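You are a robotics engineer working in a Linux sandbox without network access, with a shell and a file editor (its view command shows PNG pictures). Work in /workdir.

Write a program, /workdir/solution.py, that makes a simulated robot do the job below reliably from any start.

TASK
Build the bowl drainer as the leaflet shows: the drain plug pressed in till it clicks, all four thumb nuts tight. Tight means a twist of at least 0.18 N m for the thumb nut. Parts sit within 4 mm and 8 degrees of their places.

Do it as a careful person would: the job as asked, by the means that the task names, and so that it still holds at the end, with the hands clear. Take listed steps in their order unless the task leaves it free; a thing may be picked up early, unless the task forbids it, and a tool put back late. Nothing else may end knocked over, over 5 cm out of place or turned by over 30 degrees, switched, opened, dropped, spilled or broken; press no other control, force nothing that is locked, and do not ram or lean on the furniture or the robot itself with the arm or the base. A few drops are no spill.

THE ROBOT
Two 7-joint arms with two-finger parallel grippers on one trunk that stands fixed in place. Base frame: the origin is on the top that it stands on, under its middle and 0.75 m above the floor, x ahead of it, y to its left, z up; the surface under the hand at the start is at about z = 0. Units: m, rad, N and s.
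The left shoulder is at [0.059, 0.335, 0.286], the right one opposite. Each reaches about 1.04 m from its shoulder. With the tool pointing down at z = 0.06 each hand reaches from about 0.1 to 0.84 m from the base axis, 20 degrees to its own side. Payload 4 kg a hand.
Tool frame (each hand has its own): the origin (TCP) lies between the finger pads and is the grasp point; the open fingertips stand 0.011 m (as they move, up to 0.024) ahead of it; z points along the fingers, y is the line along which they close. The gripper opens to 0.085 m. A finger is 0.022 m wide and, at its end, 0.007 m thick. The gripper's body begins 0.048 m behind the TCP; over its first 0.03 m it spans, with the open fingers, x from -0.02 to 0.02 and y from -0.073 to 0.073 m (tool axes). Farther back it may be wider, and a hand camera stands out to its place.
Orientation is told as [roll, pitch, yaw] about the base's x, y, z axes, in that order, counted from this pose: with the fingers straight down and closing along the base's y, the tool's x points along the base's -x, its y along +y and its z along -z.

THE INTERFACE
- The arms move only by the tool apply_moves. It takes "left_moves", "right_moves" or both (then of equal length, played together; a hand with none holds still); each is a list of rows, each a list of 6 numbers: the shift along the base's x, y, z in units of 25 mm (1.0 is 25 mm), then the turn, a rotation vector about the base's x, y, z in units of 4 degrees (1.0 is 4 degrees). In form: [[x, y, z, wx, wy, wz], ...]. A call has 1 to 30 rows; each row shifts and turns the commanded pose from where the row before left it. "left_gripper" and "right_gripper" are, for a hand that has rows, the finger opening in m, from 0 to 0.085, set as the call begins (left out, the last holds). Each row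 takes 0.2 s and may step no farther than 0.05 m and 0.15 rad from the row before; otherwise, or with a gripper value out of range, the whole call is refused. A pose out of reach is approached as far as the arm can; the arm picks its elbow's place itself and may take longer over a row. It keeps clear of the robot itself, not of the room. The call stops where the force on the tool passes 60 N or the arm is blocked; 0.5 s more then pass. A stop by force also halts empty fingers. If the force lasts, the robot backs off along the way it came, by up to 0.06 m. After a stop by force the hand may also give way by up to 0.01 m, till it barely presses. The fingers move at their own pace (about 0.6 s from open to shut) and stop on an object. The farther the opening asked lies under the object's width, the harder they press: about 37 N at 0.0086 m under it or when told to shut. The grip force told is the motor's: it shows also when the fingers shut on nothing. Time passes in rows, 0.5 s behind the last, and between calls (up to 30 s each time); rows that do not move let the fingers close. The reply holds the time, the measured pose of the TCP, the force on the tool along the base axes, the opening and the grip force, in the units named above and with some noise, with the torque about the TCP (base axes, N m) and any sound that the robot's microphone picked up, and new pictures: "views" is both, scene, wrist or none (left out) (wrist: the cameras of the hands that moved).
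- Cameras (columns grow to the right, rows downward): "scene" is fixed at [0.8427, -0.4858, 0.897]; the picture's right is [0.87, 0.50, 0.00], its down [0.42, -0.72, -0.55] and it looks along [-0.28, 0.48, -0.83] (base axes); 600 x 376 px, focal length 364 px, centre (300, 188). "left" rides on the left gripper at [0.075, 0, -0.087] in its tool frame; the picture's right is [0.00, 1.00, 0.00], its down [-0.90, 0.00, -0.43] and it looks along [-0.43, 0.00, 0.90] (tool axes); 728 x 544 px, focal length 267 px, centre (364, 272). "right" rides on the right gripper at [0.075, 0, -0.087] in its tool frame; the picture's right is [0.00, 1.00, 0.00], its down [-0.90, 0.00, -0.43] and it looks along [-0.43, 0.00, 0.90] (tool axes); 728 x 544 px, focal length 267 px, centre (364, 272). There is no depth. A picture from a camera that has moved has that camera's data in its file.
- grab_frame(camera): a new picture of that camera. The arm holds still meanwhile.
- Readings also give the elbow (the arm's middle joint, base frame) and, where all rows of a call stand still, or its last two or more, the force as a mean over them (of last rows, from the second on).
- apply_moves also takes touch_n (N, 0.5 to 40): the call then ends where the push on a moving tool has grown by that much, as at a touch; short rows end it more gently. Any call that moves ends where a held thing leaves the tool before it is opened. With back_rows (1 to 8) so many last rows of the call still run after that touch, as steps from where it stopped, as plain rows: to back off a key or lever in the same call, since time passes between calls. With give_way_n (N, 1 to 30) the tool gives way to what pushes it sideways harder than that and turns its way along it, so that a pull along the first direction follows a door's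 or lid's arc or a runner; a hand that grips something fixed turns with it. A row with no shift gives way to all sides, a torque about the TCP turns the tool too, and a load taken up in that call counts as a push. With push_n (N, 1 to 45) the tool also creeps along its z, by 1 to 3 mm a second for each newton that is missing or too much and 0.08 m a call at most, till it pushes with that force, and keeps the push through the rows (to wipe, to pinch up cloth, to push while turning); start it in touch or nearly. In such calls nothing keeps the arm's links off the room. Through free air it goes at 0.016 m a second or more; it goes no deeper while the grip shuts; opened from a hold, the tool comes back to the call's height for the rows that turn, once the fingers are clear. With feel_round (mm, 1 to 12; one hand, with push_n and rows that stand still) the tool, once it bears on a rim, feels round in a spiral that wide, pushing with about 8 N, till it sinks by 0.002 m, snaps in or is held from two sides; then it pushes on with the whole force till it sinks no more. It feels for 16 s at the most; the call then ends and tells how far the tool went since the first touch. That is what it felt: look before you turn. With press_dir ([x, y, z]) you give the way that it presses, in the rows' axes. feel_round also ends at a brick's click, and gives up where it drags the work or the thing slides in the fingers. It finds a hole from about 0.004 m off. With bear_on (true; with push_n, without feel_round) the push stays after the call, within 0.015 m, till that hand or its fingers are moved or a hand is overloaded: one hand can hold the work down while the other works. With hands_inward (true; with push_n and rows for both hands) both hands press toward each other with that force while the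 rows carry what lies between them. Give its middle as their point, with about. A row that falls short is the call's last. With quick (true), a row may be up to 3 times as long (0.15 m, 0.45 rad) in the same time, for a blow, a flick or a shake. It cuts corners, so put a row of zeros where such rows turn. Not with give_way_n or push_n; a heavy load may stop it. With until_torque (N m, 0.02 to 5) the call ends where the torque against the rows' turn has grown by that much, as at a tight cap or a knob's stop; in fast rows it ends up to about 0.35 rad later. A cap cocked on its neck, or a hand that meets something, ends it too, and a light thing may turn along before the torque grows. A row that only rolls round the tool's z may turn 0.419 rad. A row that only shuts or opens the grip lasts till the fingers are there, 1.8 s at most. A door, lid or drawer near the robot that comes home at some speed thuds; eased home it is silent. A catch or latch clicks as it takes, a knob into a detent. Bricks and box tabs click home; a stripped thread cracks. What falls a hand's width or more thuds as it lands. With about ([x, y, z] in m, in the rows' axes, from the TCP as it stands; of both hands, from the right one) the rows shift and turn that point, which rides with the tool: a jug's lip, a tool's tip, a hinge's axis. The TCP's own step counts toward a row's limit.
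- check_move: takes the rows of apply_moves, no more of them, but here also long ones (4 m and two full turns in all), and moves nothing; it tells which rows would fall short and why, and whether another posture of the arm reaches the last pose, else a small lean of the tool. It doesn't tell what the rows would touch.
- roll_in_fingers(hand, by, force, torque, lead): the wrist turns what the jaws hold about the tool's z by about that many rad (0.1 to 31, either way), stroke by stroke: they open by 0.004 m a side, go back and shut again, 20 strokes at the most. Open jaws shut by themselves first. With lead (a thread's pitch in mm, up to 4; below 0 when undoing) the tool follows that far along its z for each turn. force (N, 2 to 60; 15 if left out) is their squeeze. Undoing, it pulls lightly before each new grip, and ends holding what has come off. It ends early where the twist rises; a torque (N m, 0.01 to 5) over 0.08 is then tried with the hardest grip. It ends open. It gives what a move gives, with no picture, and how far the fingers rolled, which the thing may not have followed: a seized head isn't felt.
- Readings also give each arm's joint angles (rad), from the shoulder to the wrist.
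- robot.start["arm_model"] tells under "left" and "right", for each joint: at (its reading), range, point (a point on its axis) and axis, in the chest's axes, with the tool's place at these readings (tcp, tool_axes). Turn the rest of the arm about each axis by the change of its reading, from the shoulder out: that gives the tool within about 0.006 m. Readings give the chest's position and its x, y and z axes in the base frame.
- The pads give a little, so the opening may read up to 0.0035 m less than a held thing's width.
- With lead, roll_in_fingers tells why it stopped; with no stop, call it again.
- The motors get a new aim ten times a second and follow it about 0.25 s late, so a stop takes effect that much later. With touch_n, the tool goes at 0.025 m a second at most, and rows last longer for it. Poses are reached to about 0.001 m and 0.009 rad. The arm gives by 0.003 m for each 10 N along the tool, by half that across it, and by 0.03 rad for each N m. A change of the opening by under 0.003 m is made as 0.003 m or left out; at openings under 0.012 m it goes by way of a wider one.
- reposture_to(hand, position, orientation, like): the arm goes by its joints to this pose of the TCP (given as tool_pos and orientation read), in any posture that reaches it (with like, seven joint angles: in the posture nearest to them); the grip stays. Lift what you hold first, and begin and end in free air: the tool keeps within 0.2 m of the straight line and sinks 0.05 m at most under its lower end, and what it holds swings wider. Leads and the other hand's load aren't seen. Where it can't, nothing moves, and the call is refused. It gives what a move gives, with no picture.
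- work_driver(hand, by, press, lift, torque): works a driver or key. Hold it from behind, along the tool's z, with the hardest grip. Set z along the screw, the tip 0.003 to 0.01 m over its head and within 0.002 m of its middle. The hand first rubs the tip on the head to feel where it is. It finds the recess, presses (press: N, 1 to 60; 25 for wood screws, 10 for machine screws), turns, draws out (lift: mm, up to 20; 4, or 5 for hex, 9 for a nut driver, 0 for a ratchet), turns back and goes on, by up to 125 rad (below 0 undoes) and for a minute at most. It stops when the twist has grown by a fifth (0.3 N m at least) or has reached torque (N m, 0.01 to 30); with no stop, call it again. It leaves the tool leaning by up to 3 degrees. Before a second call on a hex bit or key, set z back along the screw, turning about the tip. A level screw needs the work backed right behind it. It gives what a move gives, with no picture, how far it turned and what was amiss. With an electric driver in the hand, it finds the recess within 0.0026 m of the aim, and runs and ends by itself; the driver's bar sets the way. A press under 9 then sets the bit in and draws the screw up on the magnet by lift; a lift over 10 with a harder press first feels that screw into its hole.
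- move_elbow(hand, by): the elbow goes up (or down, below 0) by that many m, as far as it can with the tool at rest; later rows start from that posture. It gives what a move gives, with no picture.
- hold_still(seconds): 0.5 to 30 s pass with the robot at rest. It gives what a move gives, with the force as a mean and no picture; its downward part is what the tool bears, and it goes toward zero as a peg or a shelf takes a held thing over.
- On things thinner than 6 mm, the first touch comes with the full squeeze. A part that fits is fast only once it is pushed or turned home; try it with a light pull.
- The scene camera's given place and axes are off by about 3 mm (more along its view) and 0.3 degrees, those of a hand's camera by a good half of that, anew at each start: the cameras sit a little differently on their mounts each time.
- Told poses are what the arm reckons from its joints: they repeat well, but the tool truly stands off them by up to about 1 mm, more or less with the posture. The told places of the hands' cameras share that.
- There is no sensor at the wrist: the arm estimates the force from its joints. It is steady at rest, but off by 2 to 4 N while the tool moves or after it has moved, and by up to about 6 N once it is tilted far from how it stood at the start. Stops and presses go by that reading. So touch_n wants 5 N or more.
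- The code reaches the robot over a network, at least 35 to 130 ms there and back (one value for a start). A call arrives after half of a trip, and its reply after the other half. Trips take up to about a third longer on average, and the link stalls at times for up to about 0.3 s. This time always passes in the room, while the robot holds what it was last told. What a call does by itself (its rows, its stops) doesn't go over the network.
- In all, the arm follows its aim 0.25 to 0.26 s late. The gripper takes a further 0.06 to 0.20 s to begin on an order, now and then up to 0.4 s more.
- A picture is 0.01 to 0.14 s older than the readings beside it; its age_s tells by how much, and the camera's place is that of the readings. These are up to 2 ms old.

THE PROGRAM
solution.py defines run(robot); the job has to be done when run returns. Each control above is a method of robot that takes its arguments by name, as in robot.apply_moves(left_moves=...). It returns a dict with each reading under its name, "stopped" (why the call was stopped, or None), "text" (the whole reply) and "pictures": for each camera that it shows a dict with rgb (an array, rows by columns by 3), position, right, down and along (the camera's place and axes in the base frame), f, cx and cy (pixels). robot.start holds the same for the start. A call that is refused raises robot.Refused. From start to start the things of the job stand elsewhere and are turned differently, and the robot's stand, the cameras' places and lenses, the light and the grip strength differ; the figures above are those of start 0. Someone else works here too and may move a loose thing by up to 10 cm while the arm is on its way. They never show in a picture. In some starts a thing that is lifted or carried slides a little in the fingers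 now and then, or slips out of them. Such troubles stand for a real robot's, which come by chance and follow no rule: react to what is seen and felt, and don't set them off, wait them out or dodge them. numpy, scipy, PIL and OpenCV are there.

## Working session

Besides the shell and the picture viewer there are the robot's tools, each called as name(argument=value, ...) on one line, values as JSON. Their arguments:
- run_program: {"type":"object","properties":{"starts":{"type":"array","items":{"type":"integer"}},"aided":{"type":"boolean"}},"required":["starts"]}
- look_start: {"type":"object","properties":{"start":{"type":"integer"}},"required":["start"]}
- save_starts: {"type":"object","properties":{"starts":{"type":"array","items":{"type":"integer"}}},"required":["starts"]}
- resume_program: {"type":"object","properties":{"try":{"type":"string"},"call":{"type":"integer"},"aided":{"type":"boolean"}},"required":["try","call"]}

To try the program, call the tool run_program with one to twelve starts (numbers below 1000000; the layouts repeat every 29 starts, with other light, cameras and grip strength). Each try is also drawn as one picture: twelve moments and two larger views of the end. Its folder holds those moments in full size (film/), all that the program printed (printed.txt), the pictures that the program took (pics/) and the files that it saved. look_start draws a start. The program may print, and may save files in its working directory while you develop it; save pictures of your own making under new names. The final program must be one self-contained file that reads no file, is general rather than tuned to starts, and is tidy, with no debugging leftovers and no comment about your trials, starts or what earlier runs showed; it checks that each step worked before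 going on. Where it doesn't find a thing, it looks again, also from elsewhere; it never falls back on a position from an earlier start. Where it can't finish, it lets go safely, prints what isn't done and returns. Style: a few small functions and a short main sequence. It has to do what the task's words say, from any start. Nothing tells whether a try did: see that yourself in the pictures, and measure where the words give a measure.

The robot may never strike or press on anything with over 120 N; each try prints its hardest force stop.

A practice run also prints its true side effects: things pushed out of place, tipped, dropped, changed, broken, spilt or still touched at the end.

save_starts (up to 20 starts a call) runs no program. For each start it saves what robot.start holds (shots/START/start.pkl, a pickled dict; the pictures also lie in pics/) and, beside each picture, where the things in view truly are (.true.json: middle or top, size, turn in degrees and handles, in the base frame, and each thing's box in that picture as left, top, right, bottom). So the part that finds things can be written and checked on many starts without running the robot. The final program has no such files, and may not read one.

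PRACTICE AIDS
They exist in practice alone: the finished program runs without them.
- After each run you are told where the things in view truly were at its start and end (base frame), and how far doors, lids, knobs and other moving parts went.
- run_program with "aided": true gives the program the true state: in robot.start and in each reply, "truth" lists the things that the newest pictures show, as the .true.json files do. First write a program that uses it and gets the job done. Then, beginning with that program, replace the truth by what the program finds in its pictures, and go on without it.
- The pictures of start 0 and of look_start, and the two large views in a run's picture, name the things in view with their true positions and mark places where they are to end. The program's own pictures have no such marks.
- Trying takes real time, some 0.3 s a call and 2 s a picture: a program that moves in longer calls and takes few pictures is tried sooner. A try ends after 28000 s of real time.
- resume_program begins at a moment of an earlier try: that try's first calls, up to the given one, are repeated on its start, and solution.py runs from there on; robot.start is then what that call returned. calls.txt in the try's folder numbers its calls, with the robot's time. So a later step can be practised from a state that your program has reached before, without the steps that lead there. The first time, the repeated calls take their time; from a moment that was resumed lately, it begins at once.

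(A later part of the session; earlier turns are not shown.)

```bash
cd /workdir; cat src/g_*.py src/h_*.py
```

```text
# ---------------------------------------------------------------- the arms

WRIST, MARKS = wrist(), finger_marks()
DOWN = np.diag([-1.0, 1.0, -1.0])
OPEN = 0.085
HIGH = 0.36  # m: a hand at this height is over everything on the table


class Trouble(Exception):
    """A step did not go as planned and has to be begun again."""


class Stuck(Exception):
    """The job cannot be finished."""


def plumb(position, tool):
    """The pose at a position with the fingers straight down, turned like the tool."""
    return pose(position, rot(UP * heading(tool[:3, :3] @ DOWN)) @ DOWN)


def backed_off(tool):
    """The pose from which the fingers slide onto a part that they take aslant, one under the other."""
    return shifted(tool, -tool[:3, 2] * 0.05 * abs(tool[2, 1]))


def between(first, second, step, rolls=0):
    """Tool poses from the first (left out) to the second, with so many whole rolls on the way."""
    swing = unit(np.cross(first[:3, 2], second[:3, 2])) * angle(first[:3, 2], second[:3, 2])
    roll = heading((rot(swing) @ first[:3, :3]).T @ second[:3, :3]) + 2 * np.pi * rolls
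    turn = np.hypot(np.linalg.norm(swing), roll)
    count = int(np.ceil(max(apart(first, second) / step, turn / min(0.14, 8 * step), 0.1)))
    return [pose(first[:3, 3] + share * (second - first)[:3, 3], rot(swing * share) @ first[:3, :3] @ rot(UP * roll * share))
            for share in np.arange(1, count + 1) / count]


class Arm:
    """One arm with its gripper and camera.

    load is the part that it carries, source where that came from and grip the opening on it. In the tool's
    frame, gripped is the part's pose as it was taken, held as it was last seen, and level the bench's lie then.
    ledge holds points along the leaflet's top, over which the upper arm has to pass.
    """

    def __init__(self, robot, side):
        self.robot, self.side, self.shunned, self.clicks, self.ledge = robot, side, [], 0, None
        self.load = self.source = self.grip = self.gripped = self.held = self.level = None
        model, start = robot.start["arm_model"][side], robot.start
        points, axes, tool_axes = (np.array(model[key]) for key in ("point", "axis", "tool_axes"))
        self.shoulder = points[1] + start["chest position"]
        self.upper, self.fore = (np.linalg.norm(points[k + 2] - points[k]) for k in (1, 3))
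        self.hand = np.linalg.norm(points[5] - model["tcp"])
        hinge = tool_axes @ np.cross(points[5] - points[3], tool_axes[2])
        self.spin = -np.sign(axes[6] @ tool_axes[2])
        self.roll_zero = model["at"][6] - self.spin * np.arctan2(hinge[1], hinge[0])
        self.parking = pose(self.shoulder * [1, 1, 0] + [0.35, 0.28 * np.sign(self.shoulder[1]), HIGH], DOWN)
        self.mount = self.calibrate(start["pictures"][side])
        self.note(start)

    @staticmethod
    def calibrate(picture):
        """The camera's true place on the hand, from where the open fingers stand in its picture."""
        marks, quality = fit(MARKS, np.eye(4), [View(picture, CAMERA)], spread(2.5, 0.15), about=CAMERA[:3, 3])
        return inverse(marks) @ CAMERA if quality > 0.6 else CAMERA

    def note(self, reply):
        """Takes this arm's readings, and its picture if there is one, from a reply; gives the reason for a stop."""
        self.gap, self.joints, self.elbow = (reply[f"{self.side}_{name}"] for name in ("finger_gap", "joint angles", "elbow"))
        turn = Rotation.from_euler("xyz", reply[self.side + "_orientation"]).as_matrix() @ DOWN
        picture, stopped = reply.get("pictures", {}).get(self.side), reply.get("stopped") or ""
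        self.tool = pose(reply[self.side + "_tool_pos"], told_place(picture)[:3, :3] @ CAMERA[:3, :3].T if picture else turn)
        self.view = picture and View(picture, self.tool @ self.mount, self.tool, self.gap)
        self.clicks += any(sound in reply.get("text", "") for sound in ("click", "snap"))
        if self.load and ("left the tool" in stopped or self.gap < max(self.grip - 6 * MM, self.grip / 3)):
            thing, self.load = self.load, None
            thing.lose(self.tool[:3, 3])
            raise Trouble(f"the {thing.kind.name} slipped out of the fingers")
        return stopped

    def load_up(self, thing, hold):
        """Takes note of a part that the fingers have just closed on; they have centred it and set it square."""
        miss = inverse(self.tool) @ thing.place @ hold.tool
        self.gripped = self.held = pose(miss[:3, 3] * [1, 0, 1], rot(Y * rotvec(miss))) @ inverse(hold.tool)
        self.load, self.source, self.grip, thing.place, thing.views = thing, thing.place, self.gap, None, []
        self.level = inverse(self.tool) @ plumb(UP, self.tool)

    def bodies(self, tool):
        """The shapes that ride along with the tool."""
        if self.load:
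            return [(gripper(round(self.gap / MM)), tool), (WRIST, tool), (self.load.shape, tool @ self.held)]
        return [(gripper(85), shifted(tool, tool[:3, 2] * 0.013)), (WRIST, tool)]

    def links(self, tool):
        """With the elbow up: the upper arm and the forearm, as vectors."""
        reach = tool[:3, 3] - self.hand * tool[:3, 2] - self.shoulder
        distance = np.sqrt(reach @ reach)
        way = reach / distance
        along = min(1.0, max(-1.0, (self.upper ** 2 - self.fore ** 2 + distance ** 2) / (2 * distance * self.upper)))
        upper = self.upper * (way * along + (UP - way * way[2]) * np.sqrt((1 - along ** 2) / (1.0001 - way[2] ** 2)))
        return upper, reach - upper

    def posture(self, tool):
        """With the elbow up: the wrist's distance from the shoulder, its bend, and the last joint's angle."""
        upper, fore = self.links(tool)
        x, y, z = fore @ tool[:3, :3]
        roll = self.roll_zero + self.spin * np.arctan2(-x, y)
        return np.linalg.norm(upper + fore), np.arctan2(np.hypot(x, y), z), (roll + np.pi) % (2 * np.pi) - np.pi

    def leeway(self, tool):
        """How far the upper arm's axis stays from the leaflet."""
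        if self.ledge is None:
            return np.inf
        way, points = self.links(tool)[0] / self.upper, self.ledge - self.shoulder
        return np.linalg.norm(points - np.clip(points @ way, 0.05, self.upper)[:, None] * way, axis=1).min()

    def strain(self, tool):
        """How awkward a pose is for this arm; infinite where it is out of reach."""
        distance, bend, roll = self.posture(tool)
        fits = 0.26 < distance < 0.715 and 0.2 < bend < 1.92 and abs(roll) < 2.9 and tool[2, 2] < -0.4
        leeway = self.leeway(tool) if fits else 0
        if leeway < 0.073:
            return np.inf
        return (max(0, distance - 0.66) / 0.03 + max(0, 0.33 - distance) / 0.04 + max(0, 0.095 - leeway) / 0.006
                + max(0, bend - 1.7) / 0.1 + max(0, 0.55 - bend) / 0.1 + max(0, abs(roll) - 2.6) / 0.2 + abs(roll) / 20
                + sum(4 for other in self.shunned if apart(tool, other) < 0.02 and twist(tool, other) < 0.15))

    def within_reach(self, tool):
        reach = tool[:3, 3] - self.hand * tool[:3, 2] - self.shoulder
        over = np.linalg.norm(reach[:2]) - np.sqrt(max(0.718 ** 2 - reach[2] ** 2, 0.01))
        return shifted(tool, -max(over, 0) * unit(reach * [1, 1, 0]))

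    def sweep(self, first, second):
        """The poses from one to another, rolling the way round that the last joint allows."""
        rolls = [self.posture(tool)[2] for tool in [self.tool, first] + between(first, second, 0.04)]
        whole = self.spin * np.round(np.unwrap([self.joints[6]] + rolls)[-1] / (2 * np.pi))
        return [self.within_reach(tool) for tool in [first] + between(first, second, 0.04, whole)]

    def follow(self, path, gap=None, look=False, rest=0, **feeling):
        """Moves through the poses and then stands for some rows; tells whether what it was to feel for ended that."""
        rows = [np.r_[(b - a)[:3, 3] / 0.025, np.degrees(rotvec(b[:3, :3] @ a[:3, :3].T)) / 4].tolist()
                for a, b in zip([self.tool] + path, path)] + [[0.0] * 6] * (rest + look)
        options = {} if gap is None else {self.side + "_gripper": float(np.clip(gap, 0, OPEN))}
        for first in range(0, len(rows), 30):
            if look and first + 30 >= len(rows):
                options["views"] = "wrist"
            stopped = self.note(self.robot.apply_moves(**{self.side + "_moves": rows[first:first + 30]}, **options, **feeling))
            if stopped and (not feeling or "blocked" in stopped):
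                self.shunned += [self.tool] + path[-1:]
                raise Trouble(f"the {self.side} arm was stopped: {stopped}")
            if stopped:
                return True
        return False

    def go(self, *goals, step=0.015, **options):
        """Moves in straight lines through the goals."""
        return self.follow([tool for a, b in zip((self.tool,) + goals, goals) for tool in between(a, b, step)], **options)

    def press(self, force, rows, **options):
        """Pushes straight down with a force."""
        return self.follow([], rest=rows, push_n=force, press_dir=[0, 0, -1], **options)

    def roll_room(self, way):
        """How far the last joint can still roll the tool, forwards (1) or backwards (-1)."""
        return 2.8 + way * self.spin * self.joints[6]

    def roll(self, start, turn, **options):
        """Sets the fingers, goes to a pose close by and there rolls about the tool's own axis."""
        turns = np.linspace(0, turn, int(abs(turn) / 0.41) + 2)[1:]
        return self.follow([self.tool] + between(self.tool, start, 5 * MM) + [start @ flat(yaw=yaw) for yaw in turns], **options)

    def repose(self, goal):
        """Goes to a pose by the joints, with the elbow up, if there is a way."""
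        x, y, _ = sum(self.links(goal))
        like = [float(np.arctan2(y, x)), 0.5, 0.0, 1.3, 0.0, 1.3, float(self.posture(goal)[2])]
        turn = Rotation.from_matrix(goal[:3, :3] @ DOWN).as_euler("xyz").tolist()
        with contextlib.suppress(self.robot.Refused):
            self.note(self.robot.reposture_to(hand=self.side, position=goal[:3, 3].tolist(), orientation=turn, like=like))

    def lift_elbow(self):
        """Brings the elbow back up where it has sagged to one side."""
        sag = self.shoulder + self.links(self.tool)[0] - self.elbow
        if np.linalg.norm(sag) > 0.06:
            with contextlib.suppress(self.robot.Refused):
                self.note(self.robot.move_elbow(hand=self.side, by=float(max(sag[2], 0) + 0.01)))

    def at(self, goal, distance=5 * MM, turn=0.05):
        return apart(self.tool, goal) < distance and twist(self.tool, goal) < turn


# ---------------------------------------------------------------- the bench and what lies on it

MAT_SHAPE = mat()
LEAFLET = Shape().solid([(x, y, z) for x in (-222, 222) for y, z in ((-12, 0), (142, 272), (168, 272), (240, 0))], DARK).done(10)
LEAFLET_TOP = [(x, 0.152, 0.264) for x in np.linspace(-0.21, 0.21, 15)]
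DRAWINGS = [(-155, 48, 55, 50), (-25, 55, 80, 65), (125, 50, 130, 68), (-152, 128, 80, 40), (-50, 125, 65, 40), (50, 130, 60, 50),
            (150, 128, 60, 45), (-155, 218, 80, 40), (-50, 218, 85, 45), (50, 220, 80, 45), (152, 220, 60, 45), (-98, 290, 210, 20)]


class Thing:
    """A part of the kit: where it is (None if that is not known), the pictures of it there, and its seat on the tray."""

    def __init__(self, kind):
        self.kind, self.shape, self.views = kind, kind.shape, []
        self.place = self.seat = self.lost_at = None

    @property
    def middle(self):
        return carry(self.place, self.shape.middle)

    def lose(self, near):
        self.place, self.seat, self.lost_at, self.views = None, None, near * [1, 1, 0], []


def distance(shape, place, other, where):
    """About how far two placed shapes are apart, if they are near each other."""
    least = 0.05
    for solid, body, frame in ((shape, other, inverse(place) @ where), (other, shape, inverse(where) @ place)):
        points = carry(frame, body.probes)
        points = points[((points > solid.low - 0.02) & (points < solid.high + 0.02)).all(1)]
        if len(points):
            least = min(least, solid.clearance(points).min())
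    return least


def best_views(shape, place, views):
    """Those three of the pictures that show a placed shape best."""
    middle, shares = carry(place, shape.middle), {view: view.shows(shape, place) for view in views}
    return sorted((view for view in views if shares[view] > 0.35),
                  key=lambda view: np.linalg.norm(view.frame[:3, 3] - middle) / view.focal / shares[view])[:3]


class Bench:
    """The mat, the leaflet behind it and the parts of the kit, as far as they have been seen."""

    def __init__(self):
        self.things = [Thing(kind) for kind, count in KIT.items() for _ in range(count)]
        self.tray, self.mat, self.leaflet = self.things[0], None, None

    def bodies(self, *but):
        return [(thing.shape, thing.place) for thing in self.things if thing.place is not None and thing not in but]

    def obstacles(self, *but):
        return self.bodies(*but) + ([] if self.leaflet is None else [(LEAFLET, self.leaflet)])

    def missing(self, kind):
        return [thing for thing in self.things if thing.kind is kind and thing.place is None]

    def loose(self, kind):
        return [thing for thing in self.things if thing.kind is kind and thing.place is not None and thing.seat is None]

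    def empty_seats(self, kind, seats):
        taken = [thing.seat for thing in self.things if thing.kind is kind and thing.seat is not None]
        return [seat for seat in seats if all(apart(seat, other) > MM for other in taken)]

    def move_tray(self, place):
        self.tray.place = place
        for thing in self.things:
            if thing.seat is not None:
                thing.place = place @ thing.seat

    def floor(self, points):
        """The height of the mat or the table under these points."""
        return MAT * (np.abs(carry(inverse(self.mat), points)[..., :2]) < MAT_SHAPE.high[:2]).all(-1)

    def on_table(self, points):
        """Whether a part could lie at these points: on the table, before or beside the leaflet."""
        x, y, _ = np.moveaxis(carry(inverse(self.leaflet), points), -1, 0)
        return (carry(inverse(self.mat), points)[..., 1] > -0.215) & ((y < 0) | (np.abs(x) > 0.22))

    def grounded(self, shape, place, others=()):
        """The pose, raised or lowered till the shape touches what is under it."""
        points = carry(place, shape.probes)
        under = self.floor(points)
        for other, where in others:
            under = np.maximum(under, other.top_under(points, where))
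        return shifted(place, UP * (under - points[:, 2]).max())

    def settled(self, shape, place, others=()):
        """The pose into which the shape would tip from this one."""
        def height(trial):
            return carry(trial, shape.middle)[2]
        place, step = self.grounded(shape, place, others), np.radians(6)
        for _ in range(12):
            best = min((self.grounded(shape, turned(place, rot(UP * k * np.pi / 2) @ self.mat[:3, 0] * step,
                                                    carry(place, shape.middle)), others) for k in range(4)), key=height)
            place, step = (best, step) if height(best) < height(place) - 0.02 * MM else (place, step / 3)
            if step < 0.01:
                break
        return place

    def clearance(self, bodies, but=()):
        """The least distance of these placed shapes from the leaflet and the parts."""
        least = 0.05
        for (shape, place), (other, where) in itertools.product(bodies, self.obstacles(*but)):
            if np.linalg.norm(carry(place, shape.middle) - carry(where, other.middle)) < shape.radius + other.radius + 0.01:
                least = min(least, distance(shape, place, other, where))
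        return least

    def headroom(self, bodies):
        """The least height of these placed shapes over the mat or the table."""
        points = np.vstack([carry(place, shape.corners) for shape, place in bodies])
        edge = np.max([self.floor(points + side * self.mat[:3, k] * 2 * MM) for k in (0, 1) for side in (-1, 1)], 0)
        return (points[:, 2] - edge).min()

    def roofed(self, bodies, but):
        """Whether something stands over these placed shapes, so that they cannot come straight down."""
        points = np.vstack([carry(place, shape.probes) for shape, place in bodies])
        return any((shape.top_under(points, place, 4 * MM) > points[:, 2] + 0.01).any()
                   for shape, place in self.bodies(*but) if place[2, 3] > 0.05)

    def crowding(self, hold, place, but):
        """How little room the hand has at a hold on a part in this place; infinite where it has none."""
        tool = place @ hold.tool
        ahead = tool[:3, 2] * (finger_tip(hold.width) - finger_tip(hold.opening))
        hand = [(gripper(round(hold.opening / MM)), shifted(tool, ahead)), (WRIST, tool)]
        below = self.headroom(hand) / MM
        beside = self.clearance(hand, but) / MM if below > 0.3 and not self.roofed(hand, but) else -np.inf
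        return max(0, 2 - below) + max(0, 4 - beside) ** 2 / 5 if beside > -3 else np.inf

    def clear_height(self, arm, tools):
        """The height at which the hand and its load pass over everything at these poses."""
        margin = 18 * MM
        points = np.vstack([carry(place, shape.probes[::2]) for tool in tools for shape, place in arm.bodies(at_height(tool, 0))])
        height = MAT + margin - points[:, 2].min()
        for shape, place in self.obstacles():
            corners = carry(place, shape.corners)
            low, high = corners.min(0) - 1.5 * margin, corners.max(0) + 1.5 * margin
            near = points[((points[:, :2] > low[:2]) & (points[:, :2] < high[:2])).all(1) & (points[:, 2] + height < high[2])]
            if len(near):
                height = max(height, (np.minimum(shape.top_under(near, place, margin), high[2]) - near[:, 2]).max())
        return height

    def free_spots(self, shape):
        """Places on the mat that have room round them, the roomiest near its middle first."""
        grid = carry(self.mat, [(x, y, 0) for x in np.arange(-0.36, 0.37, 0.02) for y in np.arange(-0.12, 0.13, 0.02)])
        room = np.min([other.clearance(carry(inverse(where), grid + UP * 0.012)) for other, where in self.obstacles()], 0)
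        worth = np.minimum(room - shape.radius, 0.05) - 0.08 * np.linalg.norm(grid - self.mat[:3, 3], axis=1)
        spots = []
        for k in np.argsort(-worth):
            if room[k] > min(shape.radius, 0.03) and all(np.linalg.norm(grid[k] - spot) > 0.05 for spot in spots):
                spots.append(grid[k])
        return spots

    def find_mat(self, views):
        """Finds the mat; its y axis points to the leaflet, on the robot's side."""
        guesses = Evidence(views, [], flat(0.55), (0.9, 1.2), 4 * MM).candidates(MAT_SHAPE, np.eye(4), np.pi, 3)
        place, quality = max((fit(MAT_SHAPE, guess, views, spread((8, 8, 0), (0, 0, 1))) for _, guess in guesses), key=quality_of)
        if quality > 0.4:
            self.mat = place @ flat(yaw=np.pi * (place[:3, 1] @ place[:3, 3] > 0))

    def find_leaflet(self, views):
        """Finds the leaflet, which leans behind the mat, by the lay-out of its drawings."""
        x, y = np.meshgrid(np.arange(-450, 451, 5), np.arange(5, 306, 5))
        pattern = sum((np.abs(x - a) <= w / 2) & (np.abs(y - b) <= h / 2) for a, b, w, h in DRAWINGS)[:, 48:-48].astype(np.float32)
        sheet, fits = np.dstack([x, y, 0 * x]) @ rot(X * np.pi / 3).T * MM, []
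        for back, yaw in itertools.product(np.arange(0.165, 0.25, 0.007), np.radians(np.arange(-12, 13, 3))):
            frame, ink = self.mat @ flat(0, back, 0, yaw), 0
            for view in views:
                pixels = view.project(carry(frame, sheet))[0]
                grey, free = np.log(view.sample(pixels)[..., 0] + 10), view.pick(view.free, pixels).astype(np.float32)
                ink += free * np.clip(cv2.blur(grey * free, (15, 15)) / (cv2.blur(free, (15, 15)) + 0.01) - grey, -0.2, 0.2)
            score = cv2.matchTemplate(ink, pattern - cv2.blur(pattern, (15, 15)), cv2.TM_CCOEFF_NORMED)[0]
            fits.append((frame @ flat((score.argmax() - 48) * 5 * MM), score.max()))
        self.leaflet = max(fits, key=quality_of)[0]

    def measure(self, thing, guess, views):
        """The best fit of a loose part near a guess: lying level in some way, or tipped over an edge."""
        kind, shape, others, views = thing.kind, thing.shape, self.bodies(thing), best_views(thing.shape, guess, views)
        if not views:
            return guess, 0.0
        props = [body for body in others if distance(shape, guess, *body) < 6 * MM]
        turn = min(np.degrees(4 * MM / shape.radius), 12)

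        def level_fit(start):
            start = self.grounded(shape, start, [body for body in props if body[0] is TRAY.shape])
            place, quality = fit(shape, start, views, spread((4, 4, 0.4), (0.3, 0.3, turn)), others)
            return place, quality - kind.oddness(place)

        def or_tipped(level, *starts):
            fits, tried = [level], [level[0]]
            if kind is not TRAY and (props or self.at_edge(shape, level[0])):
                for start in [*starts] + [self.settled(shape, shifted(level[0], side * 6 * MM * self.mat[:3, k]), props)
                                          for k in (0, 1) for side in (-1, 1)]:
                    if all(twist(start, other) > 0.07 or abs(start[2, 3] - other[2, 3]) > 3 * MM for other in tried):
                        tried.append(start)
                        place, quality = fit(shape, start, views, spread((4, 4, 1.5), turn), others)
                        floating = min(apart(place, self.grounded(shape, place, under)) for under in (props, []))
                        fits.append((place, quality - kind.oddness(place) - 0.01 - 10 * max(0, floating - 2 * MM)))
                        if twist(place, kind.levelled(place)) < 0.15:
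                            fits.append(level_fit(kind.levelled(place)))
            return max(fits, key=quality_of)

        def backing(fitted):
            earlier = [fit(shape, fitted[0], [view], spread(2, 3), others)[1] - kind.oddness(fitted[0]) for view in thing.views]
            return fitted[1] + sum(earlier) + 0.01 * (1 + len(earlier)) * (fitted is first)

        first = or_tipped(level_fit(kind.levelled(guess)), guess)
        rivals = [first] + [level_fit(start) for start in kind.lookalikes(first[0]) if first[1] > 0.2]
        close = [rival for rival in rivals if rival[1] > max(map(quality_of, rivals)) - 0.12]
        best = max(close, key=backing) if len(close) > 1 else close[0]
        return first if best is first else or_tipped(best)

    def measure_tray(self, guess, views, doubt, load=()):
        """The best fit of the tray near a guess, with the fitted parts riding on it."""
        riders = [(thing.shape, guess @ thing.seat) for thing in self.things if thing.seat is not None]
        return fit(TRAY.shape, guess, views, spread((doubt, doubt, 0.6), (0.15, 0.15, 0.3 * doubt)), [*riders, *load])

    def at_edge(self, shape, place):
        """Whether the mat's edge runs under the shape or close by it."""
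        points = carry(place, shape.corners)
        return np.ptp([self.floor(points + side * 3 * MM * self.mat[:3, k]) for k in (0, 1) for side in (-1, 1)]) > 0

    def find(self, kind, views, frame, size, least):
        """Looks in a patch of the bench for the parts of this kind whose place is not known."""
        missing, shape = self.missing(kind), kind.shape
        if not missing:
            return
        evidence, guesses, fits = Evidence(views, self.bodies(), frame, size), [], []
        for rest in kind.rests:
            turn = 2 * np.pi / (kind.repeats if abs(rest[2, 2]) > 0.999 else 1)
            for score, guess in evidence.candidates(shape, rest, turn, len(missing) + 8, self.on_table):
                guesses.append((score - 0.12 * (self.clearance([(shape, guess)], [self.tray]) < -2 * MM), guess))
        guesses.sort(key=lambda guess: -guess[0])
        for score, guess in guesses:
            known = any(quality > 0.7 and np.linalg.norm(carry(guess, shape.middle) - carry(place, shape.middle)) < 0.012 for place, quality in fits)
            if not known and score > 0.55 * guesses[0][0] and len(fits) < 2 * len(missing) + 2 * len(kind.rests):
                fits.append(self.measure(missing[0], guess, views))
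        log("find", kind.name, [(round(float(q), 2), (carry(p, kind.shape.middle) / MM).round().astype(int).tolist(), round(np.degrees(angle(p[:3, 2], UP)))) for (p, q) in fits if q > 0.3])
        for place, quality in sorted(fits, key=quality_of, reverse=True):
            if missing and quality > least and self.clearance([(shape, place)]) > -2.5 * MM:
                thing = missing.pop()
                thing.place, thing.views = place, best_views(shape, place, views)

    def find_near(self, kind, views, spot, least):
        self.find(kind, views, flat(*spot), np.full(2, 0.24 + 2 * kind.shape.radius), least)
```

```bash
cd /workdir; cat src/i_*.py src/j_*.py
```

```text
# ---------------------------------------------------------------- planning

Move = collections.namedtuple("Move", "arm hold thing start goal seat")


def cheapest(options, appraise):
    """The best outcome of options that are listed with a least cost; appraising them is slow."""
    best = np.inf, None
    for option in sorted(options, key=lambda option: option[0]):
        if option[0] < best[0]:
            best = min(best, appraise(*option), key=lambda outcome: outcome[0])
    return best


def plan(bench, arms, starts, goals, ways):
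    """The cost of the easiest move from one of the starts (part, pose) to one of the goals (seat, pose), and that move."""
    things = [thing for thing, _ in starts]
    kind = things[0].kind

    def stances(arm, hold, places):
        options = [(max(arm.strain(tool), arm.strain(shifted(tool, UP * (kind.entry + 0.03)))), label, place @ twin)
                   for label, place in places for twin in kind.twins for tool in [place @ twin @ hold.tool] if tool[2, 2] < -0.4]
        return [option for option in options if option[0] < np.inf]

    def appraise(_, arm, hold, takes, puts):
        release = hold._replace(opening=min(hold.opening, hold.width + 10 * MM))
        take_cost, take = cheapest(takes, lambda cost, thing, place: (cost + bench.crowding(hold, place, [thing]), (thing, place)))
        if take is None:
            return np.inf, None
        put_cost, put = cheapest(puts, lambda cost, seat, place: (cost + bench.crowding(release, place, take[:1]), (place, seat)))
        return hold.cost + 0.3 * arm.at(arm.parking) + take_cost + put_cost, put and Move(arm, hold, *take, *put)

    options = []
    for arm, hold in itertools.product(arms, ways):
        takes = stances(arm, hold, starts)
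        puts = takes and stances(arm, hold, goals)
        if puts:
            options.append((hold.cost + sum(min(stance[0] for stance in side) for side in (takes, puts)), arm, hold, takes, puts))
    return cheapest(options, appraise)


def next_move(bench, arms, kind, free_seats):
    """A move that fits a loose part of this kind or, failing that, lays one where and how it is better taken."""
    starts = [(thing, thing.place) for thing in bench.loose(kind)]
    goals = [(seat, bench.tray.place @ seat) for seat in free_seats]
    best = plan(bench, arms, starts, goals, kind.holds)
    for rest in sorted(kind.rests, key=lambda rest: (rest is not kind.rests[0], abs(rest[2, 2])))[:2]:
        for spot in bench.free_spots(kind.shape)[:8]:
            if best[0] < (6 if rest is kind.rests[0] else np.inf):
                break
            places = [flat(*spot[:2], 0, heading(bench.mat) + yaw) @ rest for yaw in np.arange(8) * np.pi / 4]
            places = [(None, place) for place in places if bench.clearance([(kind.shape, place)]) > 8 * MM]
            cost, move = plan(bench, arms, starts, places, kind.all_holds)
            if cost + 3 < best[0]:
                onward = plan(bench, arms, [(move.thing, move.goal)], goals, kind.holds)[0] if rest is kind.rests[0] else 0
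                best = min(best, (cost + onward + 3, move), key=lambda outcome: outcome[0])
    if best[1] is None:
        for thing, _ in starts:
            thing.lose(thing.middle)
        raise Trouble(f"no way to take the {kind.name} to its place")
    log("plan", kind.name, round(best[0], 2), best[1].arm.side, "relay" * (best[1].seat is None))
    return best[1]


# ---------------------------------------------------------------- the work

LEAD = 1.0 * MM / (2 * np.pi)  # how far a nut sinks for each rad
FREE_RUN = 30.0  # rad that a nut surely turns before it bears on the rail
TIGHT = 0.26  # N m


class Worker:
    """Both arms at the bench."""

    def __init__(self, robot):
        self.robot, self.bench = robot, Bench()
        self.arms = [Arm(robot, side) for side in ("left", "right")]

    def travel(self, arm, goal, **options):
        """Parks the other arm and goes up and over everything, to the goal or as near above it as is clear."""
        self.park(but=arm)
        self.pass_over(arm, goal, **options)

    def park(self, but=None):
        for arm in self.arms:
            if arm is not but and not arm.at(arm.parking, 0.05, 4):
                self.pass_over(arm, arm.parking)
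        return True

    def pass_over(self, arm, goal, look=False, gap=None):
        goal = arm.within_reach(at_height(goal, max(goal[2, 3], self.bench.clear_height(arm, [goal]))))
        if arm.joints[1] < -0.15 and not arm.load:
            self.go_round(arm, arm.tool)
        arm.lift_elbow()
        height = 0.0
        for _ in range(4):
            way = arm.sweep(*(at_height(end, max(end[2, 3], height)) for end in (arm.tool, goal)))
            tightest = min(way, key=arm.leeway)
            height = max(height, self.bench.clear_height(arm, way), (tightest[2, 3] + 0.04) * (arm.leeway(tightest) < 0.08))
        arm.follow(between(arm.tool, way[0], 0.02) + way, gap)
        if not arm.at(way[-1], 0.015, 0.1):
            log("short", arm, way[-1])
            arm.shunned.append(goal)
            self.go_round(arm, goal)
        arm.lift_elbow()
        arm.go(at_height(goal, arm.tool[2, 3]), goal, step=0.025, look=look)
        if not arm.at(goal, 8 * MM):
            log("short", arm, goal)
            raise Trouble(f"the {arm.side} arm does not get there")

    @staticmethod
    def go_round(arm, goal):
        """Goes high up and on to above a goal by the joints, where they are wound up or the straight way fell short."""
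        arm.go(arm.within_reach(at_height(arm.tool, HIGH)), step=0.03)
        arm.repose(arm.within_reach(at_height(goal, HIGH)))

    def withdraw(self, arm, **options):
        """Goes straight up till the hand is clear."""
        free = backed_off(arm.tool)
        height = max(free[2, 3] + 0.012, self.bench.clear_height(arm, [free]) + 5 * MM)
        arm.go(free, shifted(free, UP * 0.012), arm.within_reach(at_height(free, height)), **options)

    def look_at(self, point, height):
        """The pictures (one or none) of a point of the bench, from about so high above it."""
        def appraise(cost, arm, tool):
            return cost + 40 * max(0, self.bench.clear_height(arm, [tool]) - tool[2, 3]), (arm, tool)
        options, arms = [], [arm for arm in self.arms if arm.load] or self.arms
        for arm, yaw, lean in itertools.product(arms, np.arange(12) * np.pi / 6, (0, 0.3)):
            turn = rot(UP * yaw) @ DOWN @ rot(Y * lean)
            tool = pose(point - turn @ carry(CAMERA, np.array([0, -0.3, 1]) * height), turn)
            options.append((arm.strain(tool) + 3 * lean + apart(tool, arm.tool) + 0.3 * twist(tool, arm.tool), arm, tool))
        choice = cheapest(options, appraise)[1]
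        if choice is None:
            return []
        self.travel(*choice, look=True, gap=None if choice[0].load else OPEN)
        return [choice[0].view]

    def survey(self):
        """Looks the bench over and finds the parts, the plainly seen ones first."""
        bench, scene = self.bench, self.robot.start["pictures"]["scene"]
        far, near = [View(scene, told_place(scene))] + [arm.view for arm in self.arms if arm.view], []
        bench.find_mat(far)
        for side in (0.2, -0.2):
            if bench.mat is None:
                far += self.look_at(np.array([0.55, side, 0]), 0.45)
                bench.find_mat(far)
        if bench.mat is None:
            raise Trouble("the mat is not to be seen")
        self.place_leaflet(far)
        for column, x in enumerate((-0.33, -0.11, 0.11, 0.33)):
            for y in (0.07, -0.09)[::(-1) ** column]:
                near += self.look_at(carry(bench.mat, (x, y, 0)), 0.27)
        bench.mat = fit(MAT_SHAPE, bench.mat, near or far, spread((3, 3, 0), (0, 0, 0.4)))[0]
        self.place_leaflet(far + near)
        for least, kind in itertools.product((0.63, 0.5), KIT):
            bench.find(kind, far + near, bench.mat, (1.1, 0.56), least)
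        return True

    def place_leaflet(self, views):
        self.bench.find_leaflet(views)
        for arm in self.arms:
            arm.ledge = carry(self.bench.leaflet, LEAFLET_TOP)

    def search(self, kind):
        """Looks from place to place till all parts of this kind are found."""
        bench, views = self.bench, []
        spots = list(carry(bench.mat, [(x, y, 0) for x in np.arange(0.42, -0.43, -0.14) for y in (0.11, -0.02, -0.15)]))
        for thing in bench.missing(kind):
            if thing.lost_at is not None:
                spots = [thing.lost_at] + sorted(spots, key=lambda spot: np.linalg.norm(spot - thing.lost_at))
        for (height, least), spot in itertools.product(((0.18, 0.55), (0.13, 0.5)), spots):
            if not bench.missing(kind):
                return
            views = views[-2:] + self.look_at(spot, height + kind.shape.radius)
            bench.find_near(kind, views, spot, least)
        if not bench.loose(kind):
            raise Stuck(f"a {kind.name} is not to be found")

    def relocate(self, thing, view):
        """Measures a loose part anew in a picture; looks round it if it does not clearly lie as it did."""
        before = thing.place
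        place, quality = self.bench.measure(thing, before, [view])
        log("relocate", thing, place, quality)
        if quality < 0.58:
            thing.lose(thing.middle)
            self.bench.find_near(thing.kind, [view], thing.lost_at, max(0.45, quality + 0.03))
            if thing.place is not None:
                place = thing.place
            elif quality < 0.45:
                raise Trouble(f"the {thing.kind.name} is not where it was")
        thing.place = min((place @ twin for twin in thing.kind.twins), key=lambda twin: twist(twin, before))
        thing.views = [view] + thing.views[:2]

    def watch_tray(self, arm):
        """Measures the tray anew in the hand's picture or, if it is not seen there, from higher up."""
        bench, load = self.bench, arm.bodies(arm.tool)[2:]
        place, quality = bench.measure_tray(bench.tray.place, [arm.view], 2, load)
        log("tray", bench.tray, place, quality)
        if quality < 0.5:
            views = self.look_at(bench.tray.middle, 0.34) or [arm.view]
            guesses = Evidence(views, [], flat(*bench.tray.middle[:2]), (0.6, 0.6), 3 * MM).candidates(TRAY.shape, TRAY.rests[0], 2 * np.pi, 3)
            place, quality = max((bench.measure_tray(guess, views, 5) for guess in [bench.tray.place] + [guess for _, guess in guesses]),
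                                 key=quality_of)
            log("tray", bench.tray, place, quality)
        if quality < 0.4:
            raise Trouble("the tray is not to be seen")
        bench.move_tray(place)

    @staticmethod
    def watch_load(arm):
        """Measures in the hand's picture how the part lies in the fingers; tells whether it is seen there."""
        pinch = carry(arm.tool, (0, 0, finger_tip(arm.gap) - 4 * MM))
        (still, as_gripped), (slid, as_slid) = (
            fit(arm.load.shape, arm.tool @ arm.gripped, [arm.view], errors, about=pinch)
            for errors in (spread((0.9, 0.4, 0.35), (0.5, 0.4, 0.5), arm.tool @ arm.level), spread((3, 0.5, 4), (0.7, 5, 0.7), arm.tool)))
        log("load", arm, ((still, as_gripped), (slid, as_slid)))
        if as_slid > max(as_gripped + 0.12, 0.35):
            arm.gripped = arm.held = inverse(arm.tool) @ slid
        elif as_gripped > 0.3:
            arm.held = inverse(arm.tool) @ still
        return as_gripped > 0.3 or as_slid > 0.35

    def take(self, move):
        """Looks at the part from close by and grips it."""
        arm, hold, thing = move.arm, move.hold, move.thing
        thing.place = move.start
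        self.travel(arm, backed_off(move.start @ hold.tool), gap=OPEN, look=True)
        self.relocate(thing, arm.view)
        tool = thing.place @ hold.tool
        worse = self.bench.crowding(hold, thing.place, [thing]) - self.bench.crowding(hold, move.start, [thing])
        if apart(thing.place, move.start) > 0.012 or twist(thing.place, move.start) > 0.42 or worse > 1.5 or arm.posture(tool)[0] > 0.725:
            raise Trouble(f"the {thing.kind.name} lies otherwise than it seemed")
        arm.go(at_height(backed_off(tool), arm.tool[2, 3]), gap=hold.opening)
        arm.go(backed_off(tool), tool, step=5 * MM, touch_n=9)
        if arm.at(tool, 2.5 * MM):
            arm.follow([], gap=hold.width - 9 * MM, rest=1)
            if max(hold.width - 4.5 * MM, hold.width / 2) < arm.gap < hold.width + 2.5 * MM:
                return arm.load_up(thing, hold)
            arm.follow([], gap=hold.opening, rest=1)
        arm.shunned.append(tool)
        self.withdraw(arm)
        raise Trouble(f"the fingers missed the {thing.kind.name}")

    @staticmethod
    def let_go(arm, **options):
        arm.load.place, arm.load = arm.tool @ arm.held, None
        arm.follow([], gap=arm.grip + 11 * MM, rest=1, **options)

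    def set_down(self, arm, place):
        """Lays the load on the bench."""
        self.travel(arm, place @ inverse(arm.held), look=True)
        self.watch_load(arm)
        tool = self.bench.grounded(arm.load.shape, place) @ inverse(arm.held)
        arm.go(at_height(tool, arm.tool[2, 3]), shifted(tool, -UP * 2 * MM), step=3 * MM, touch_n=6)
        self.let_go(arm)
        self.withdraw(arm)

    def aim(self, arm, seat):
        """Brings the load just over its seat, by pictures, and gives the tool's pose for the seated part."""
        bench, kind = self.bench, arm.load.kind
        self.travel(arm, bench.tray.place @ seat @ inverse(arm.held), look=True)
        for _ in range(5):
            seen = self.watch_load(arm)
            self.watch_tray(arm)
            home = bench.tray.place @ seat @ inverse(arm.held)
            if not seen or bench.clearance(arm.bodies(home)[:2]) < -3 * MM:
                raise Trouble(f"the {kind.name} is held badly")
            hover = shifted(home, UP * (kind.entry + 7 * MM))
            aside = apart(at_height(hover, arm.tool[2, 3]), arm.tool)
            if aside < 3.5 * MM and arm.at(hover, 0.02):
                return home
            if not arm.at(arm.within_reach(at_height(hover, arm.tool[2, 3])), 0.012, 0.2):
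                self.travel(arm, home, look=True)
            elif arm.go(at_height(hover, max(arm.tool[2, 3] - 2 * aside, hover[2, 3])), hover, step=5 * MM, touch_n=9, look=True):
                self.withdraw(arm, look=True)
        raise Trouble(f"the {kind.name} does not get over its place")

    @staticmethod
    def insert(arm, home):
        """Lowers the load into its seat and presses it home (a nut: onto its thread); tells whether it went all the way."""
        kind = arm.load.kind
        force, slack = {PLUG: (35, 3.5 * MM), NUT: (6, 7 * MM)}.get(kind, (15, 3.5 * MM))
        arm.go(shifted(home, UP * (kind.entry + 5 * MM)), step=8 * MM)
        arm.go(shifted(home, UP * (kind.entry + 4 * MM)), shifted(home, -UP * 2 * MM), step=3 * MM, touch_n=7)
        log("lowered", arm, home)
        if arm.tool[2, 3] - home[2, 3] > slack:
            arm.press(max(force, 9), 3, feel_round=4)
            log("felt", arm, home)
        arm.press(force, 5)
        log("pressed", arm, home)
        return arm.tool[2, 3] - home[2, 3] < slack

    def click_in(self, arm, thing):
        """Presses on the plug's top with the shut fingertips till it clicks."""
        clicks, top = arm.clicks, carry(thing.place, UP * thing.shape.high[2]) + UP * finger_tip(0)
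        tool = min((pose(top, rot(UP * yaw) @ DOWN) for yaw in np.arange(12) * np.pi / 6),
                   key=lambda tool: arm.strain(tool) + twist(tool, arm.tool))
        self.travel(arm, tool, gap=0)
        arm.go(shifted(tool, -UP * 2 * MM), step=4 * MM, touch_n=7)
        log("lowered", arm, tool)
        arm.press(42, 10)
        log("pressed", arm, tool)
        self.withdraw(arm)
        if arm.clicks == clicks:
            print("The drain plug is pressed down as far as it goes, but no click was heard.")

    def screw_on(self, arm):
        """Starts a nut in the grip that brought it, runs it down in long strokes and tightens it."""
        start, axis, done = arm.tool, (arm.tool @ arm.held)[:3, 3], arm.roll_room(1)
        arm.follow([shifted(turned(start, -UP * turn, axis), -UP * turn * LEAD) for turn in np.linspace(0, done, int(done / 0.13) + 2)[1:]])
        over = (arm.tool @ arm.held)[:3, 3] + UP * (6 * MM + finger_tip(arm.gap) + done * LEAD)
        log("stroke", arm, plumb(over, arm.tool))
        self.let_go(arm)
        while True:
            arm.roll(plumb(over - UP * done * LEAD, arm.tool), -arm.roll_room(-1), gap=arm.grip + 11 * MM)
            stroke = min(arm.roll_room(1), FREE_RUN - done)
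            if stroke < 0.5:
                break
            done = FREE_RUN if arm.roll(arm.tool, stroke, gap=arm.grip - 3 * MM, until_torque=0.15) else done + stroke
            log("stroke", arm, plumb(over, arm.tool))
        for _ in range(3):
            if "torque" in arm.note(self.robot.roll_in_fingers(hand=arm.side, by=16, force=20, torque=TIGHT, lead=1.0)):
                log("stroke", arm, plumb(over, arm.tool))
                return
        self.withdraw(arm)
        raise Stuck("a thumb nut does not get tight")

    def inspect(self, thing, views):
        """Checks in pictures, if need be from elsewhere too, that a fitted part sits where it belongs."""
        for again in (False, True):
            views = again and self.look_at(thing.middle, 0.12 + thing.shape.radius) or views
            place, quality = fit(thing.shape, thing.place, views, spread((1.5, 1.5, 2), 1.5), self.bench.bodies(thing))
            log("inspect", thing, place, quality)
            off = np.linalg.norm(carry(place, thing.shape.middle) - thing.middle) > 4 * MM or angle(place[:3, 2], UP) > 0.12
            if quality > 0.3 and not (off and quality > 0.5):
                return
        thing.lose(thing.middle)
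        thing.place = place if quality > 0.5 else None
        raise Trouble(f"the {thing.kind.name} does not sit right")

    def put_in(self, move):
        """Brings the load into its seat; gives its pose on the tray."""
        seat = inverse(self.bench.tray.place) @ move.goal
        for _ in range(3):
            if self.insert(move.arm, self.aim(move.arm, seat)):
                return seat
            self.withdraw(move.arm)
        move.arm.shunned.append(move.goal @ move.hold.tool)
        raise Trouble(f"the {move.thing.kind.name} does not go in")

    def mount(self, move):
        """Puts the load in, makes it fast, lets go and checks it."""
        arm, thing, clicks = move.arm, move.thing, move.arm.clicks
        seat = self.put_in(move)
        if thing.kind is NUT:
            self.screw_on(arm)
        else:
            self.let_go(arm, look=True)
        thing.seat, close_up = seat, arm.view
        self.withdraw(arm, look=True)
        views = [view for view in (close_up, arm.view) if view]
        self.watch_tray(arm)
        self.inspect(thing, views)
        if thing.kind is PLUG and arm.clicks == clicks:
            self.click_in(arm, thing)

    def fit_next(self, kind, seats):
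        """Makes one move with a part of this kind; tells whether all its seats are filled."""
        for wanted in (TRAY, kind):
            self.search(wanted)
        move = next_move(self.bench, self.arms, kind, self.bench.empty_seats(kind, seats))
        self.take(move)
        if move.seat is None:
            self.set_down(move.arm, move.goal)
        else:
            self.mount(move)
        return not self.bench.empty_seats(kind, seats)

    def persist(self, tries, step, *arguments):
        """Repeats a step, each time with empty hands, till it tells that it is through."""
        for _ in range(tries):
            try:
                for arm in self.arms:
                    if arm.load:
                        self.set_down(arm, arm.source)
                if step(*arguments):
                    return
            except (Trouble, self.robot.Refused) as trouble:
                print(f"Once more, as {trouble}.")
        raise Stuck("the same step went wrong too often")


def run(robot):
    worker = Worker(robot)
    try:
        worker.persist(3, worker.survey)
        for kind, places in LEAFLET_STEPS:
            worker.persist(8 + 3 * len(places), worker.fit_next, kind, places)
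            print(f"Fitted: {len(places)} x {kind.name}.")
    except Stuck as reason:
        left = [kind.name for kind, places in LEAFLET_STEPS if worker.bench.empty_seats(kind, places)]
        print(f"Stopped, as {reason}. Not fitted: {', '.join(left)}.")
    with contextlib.suppress(Stuck):
        worker.persist(3, worker.park)
```

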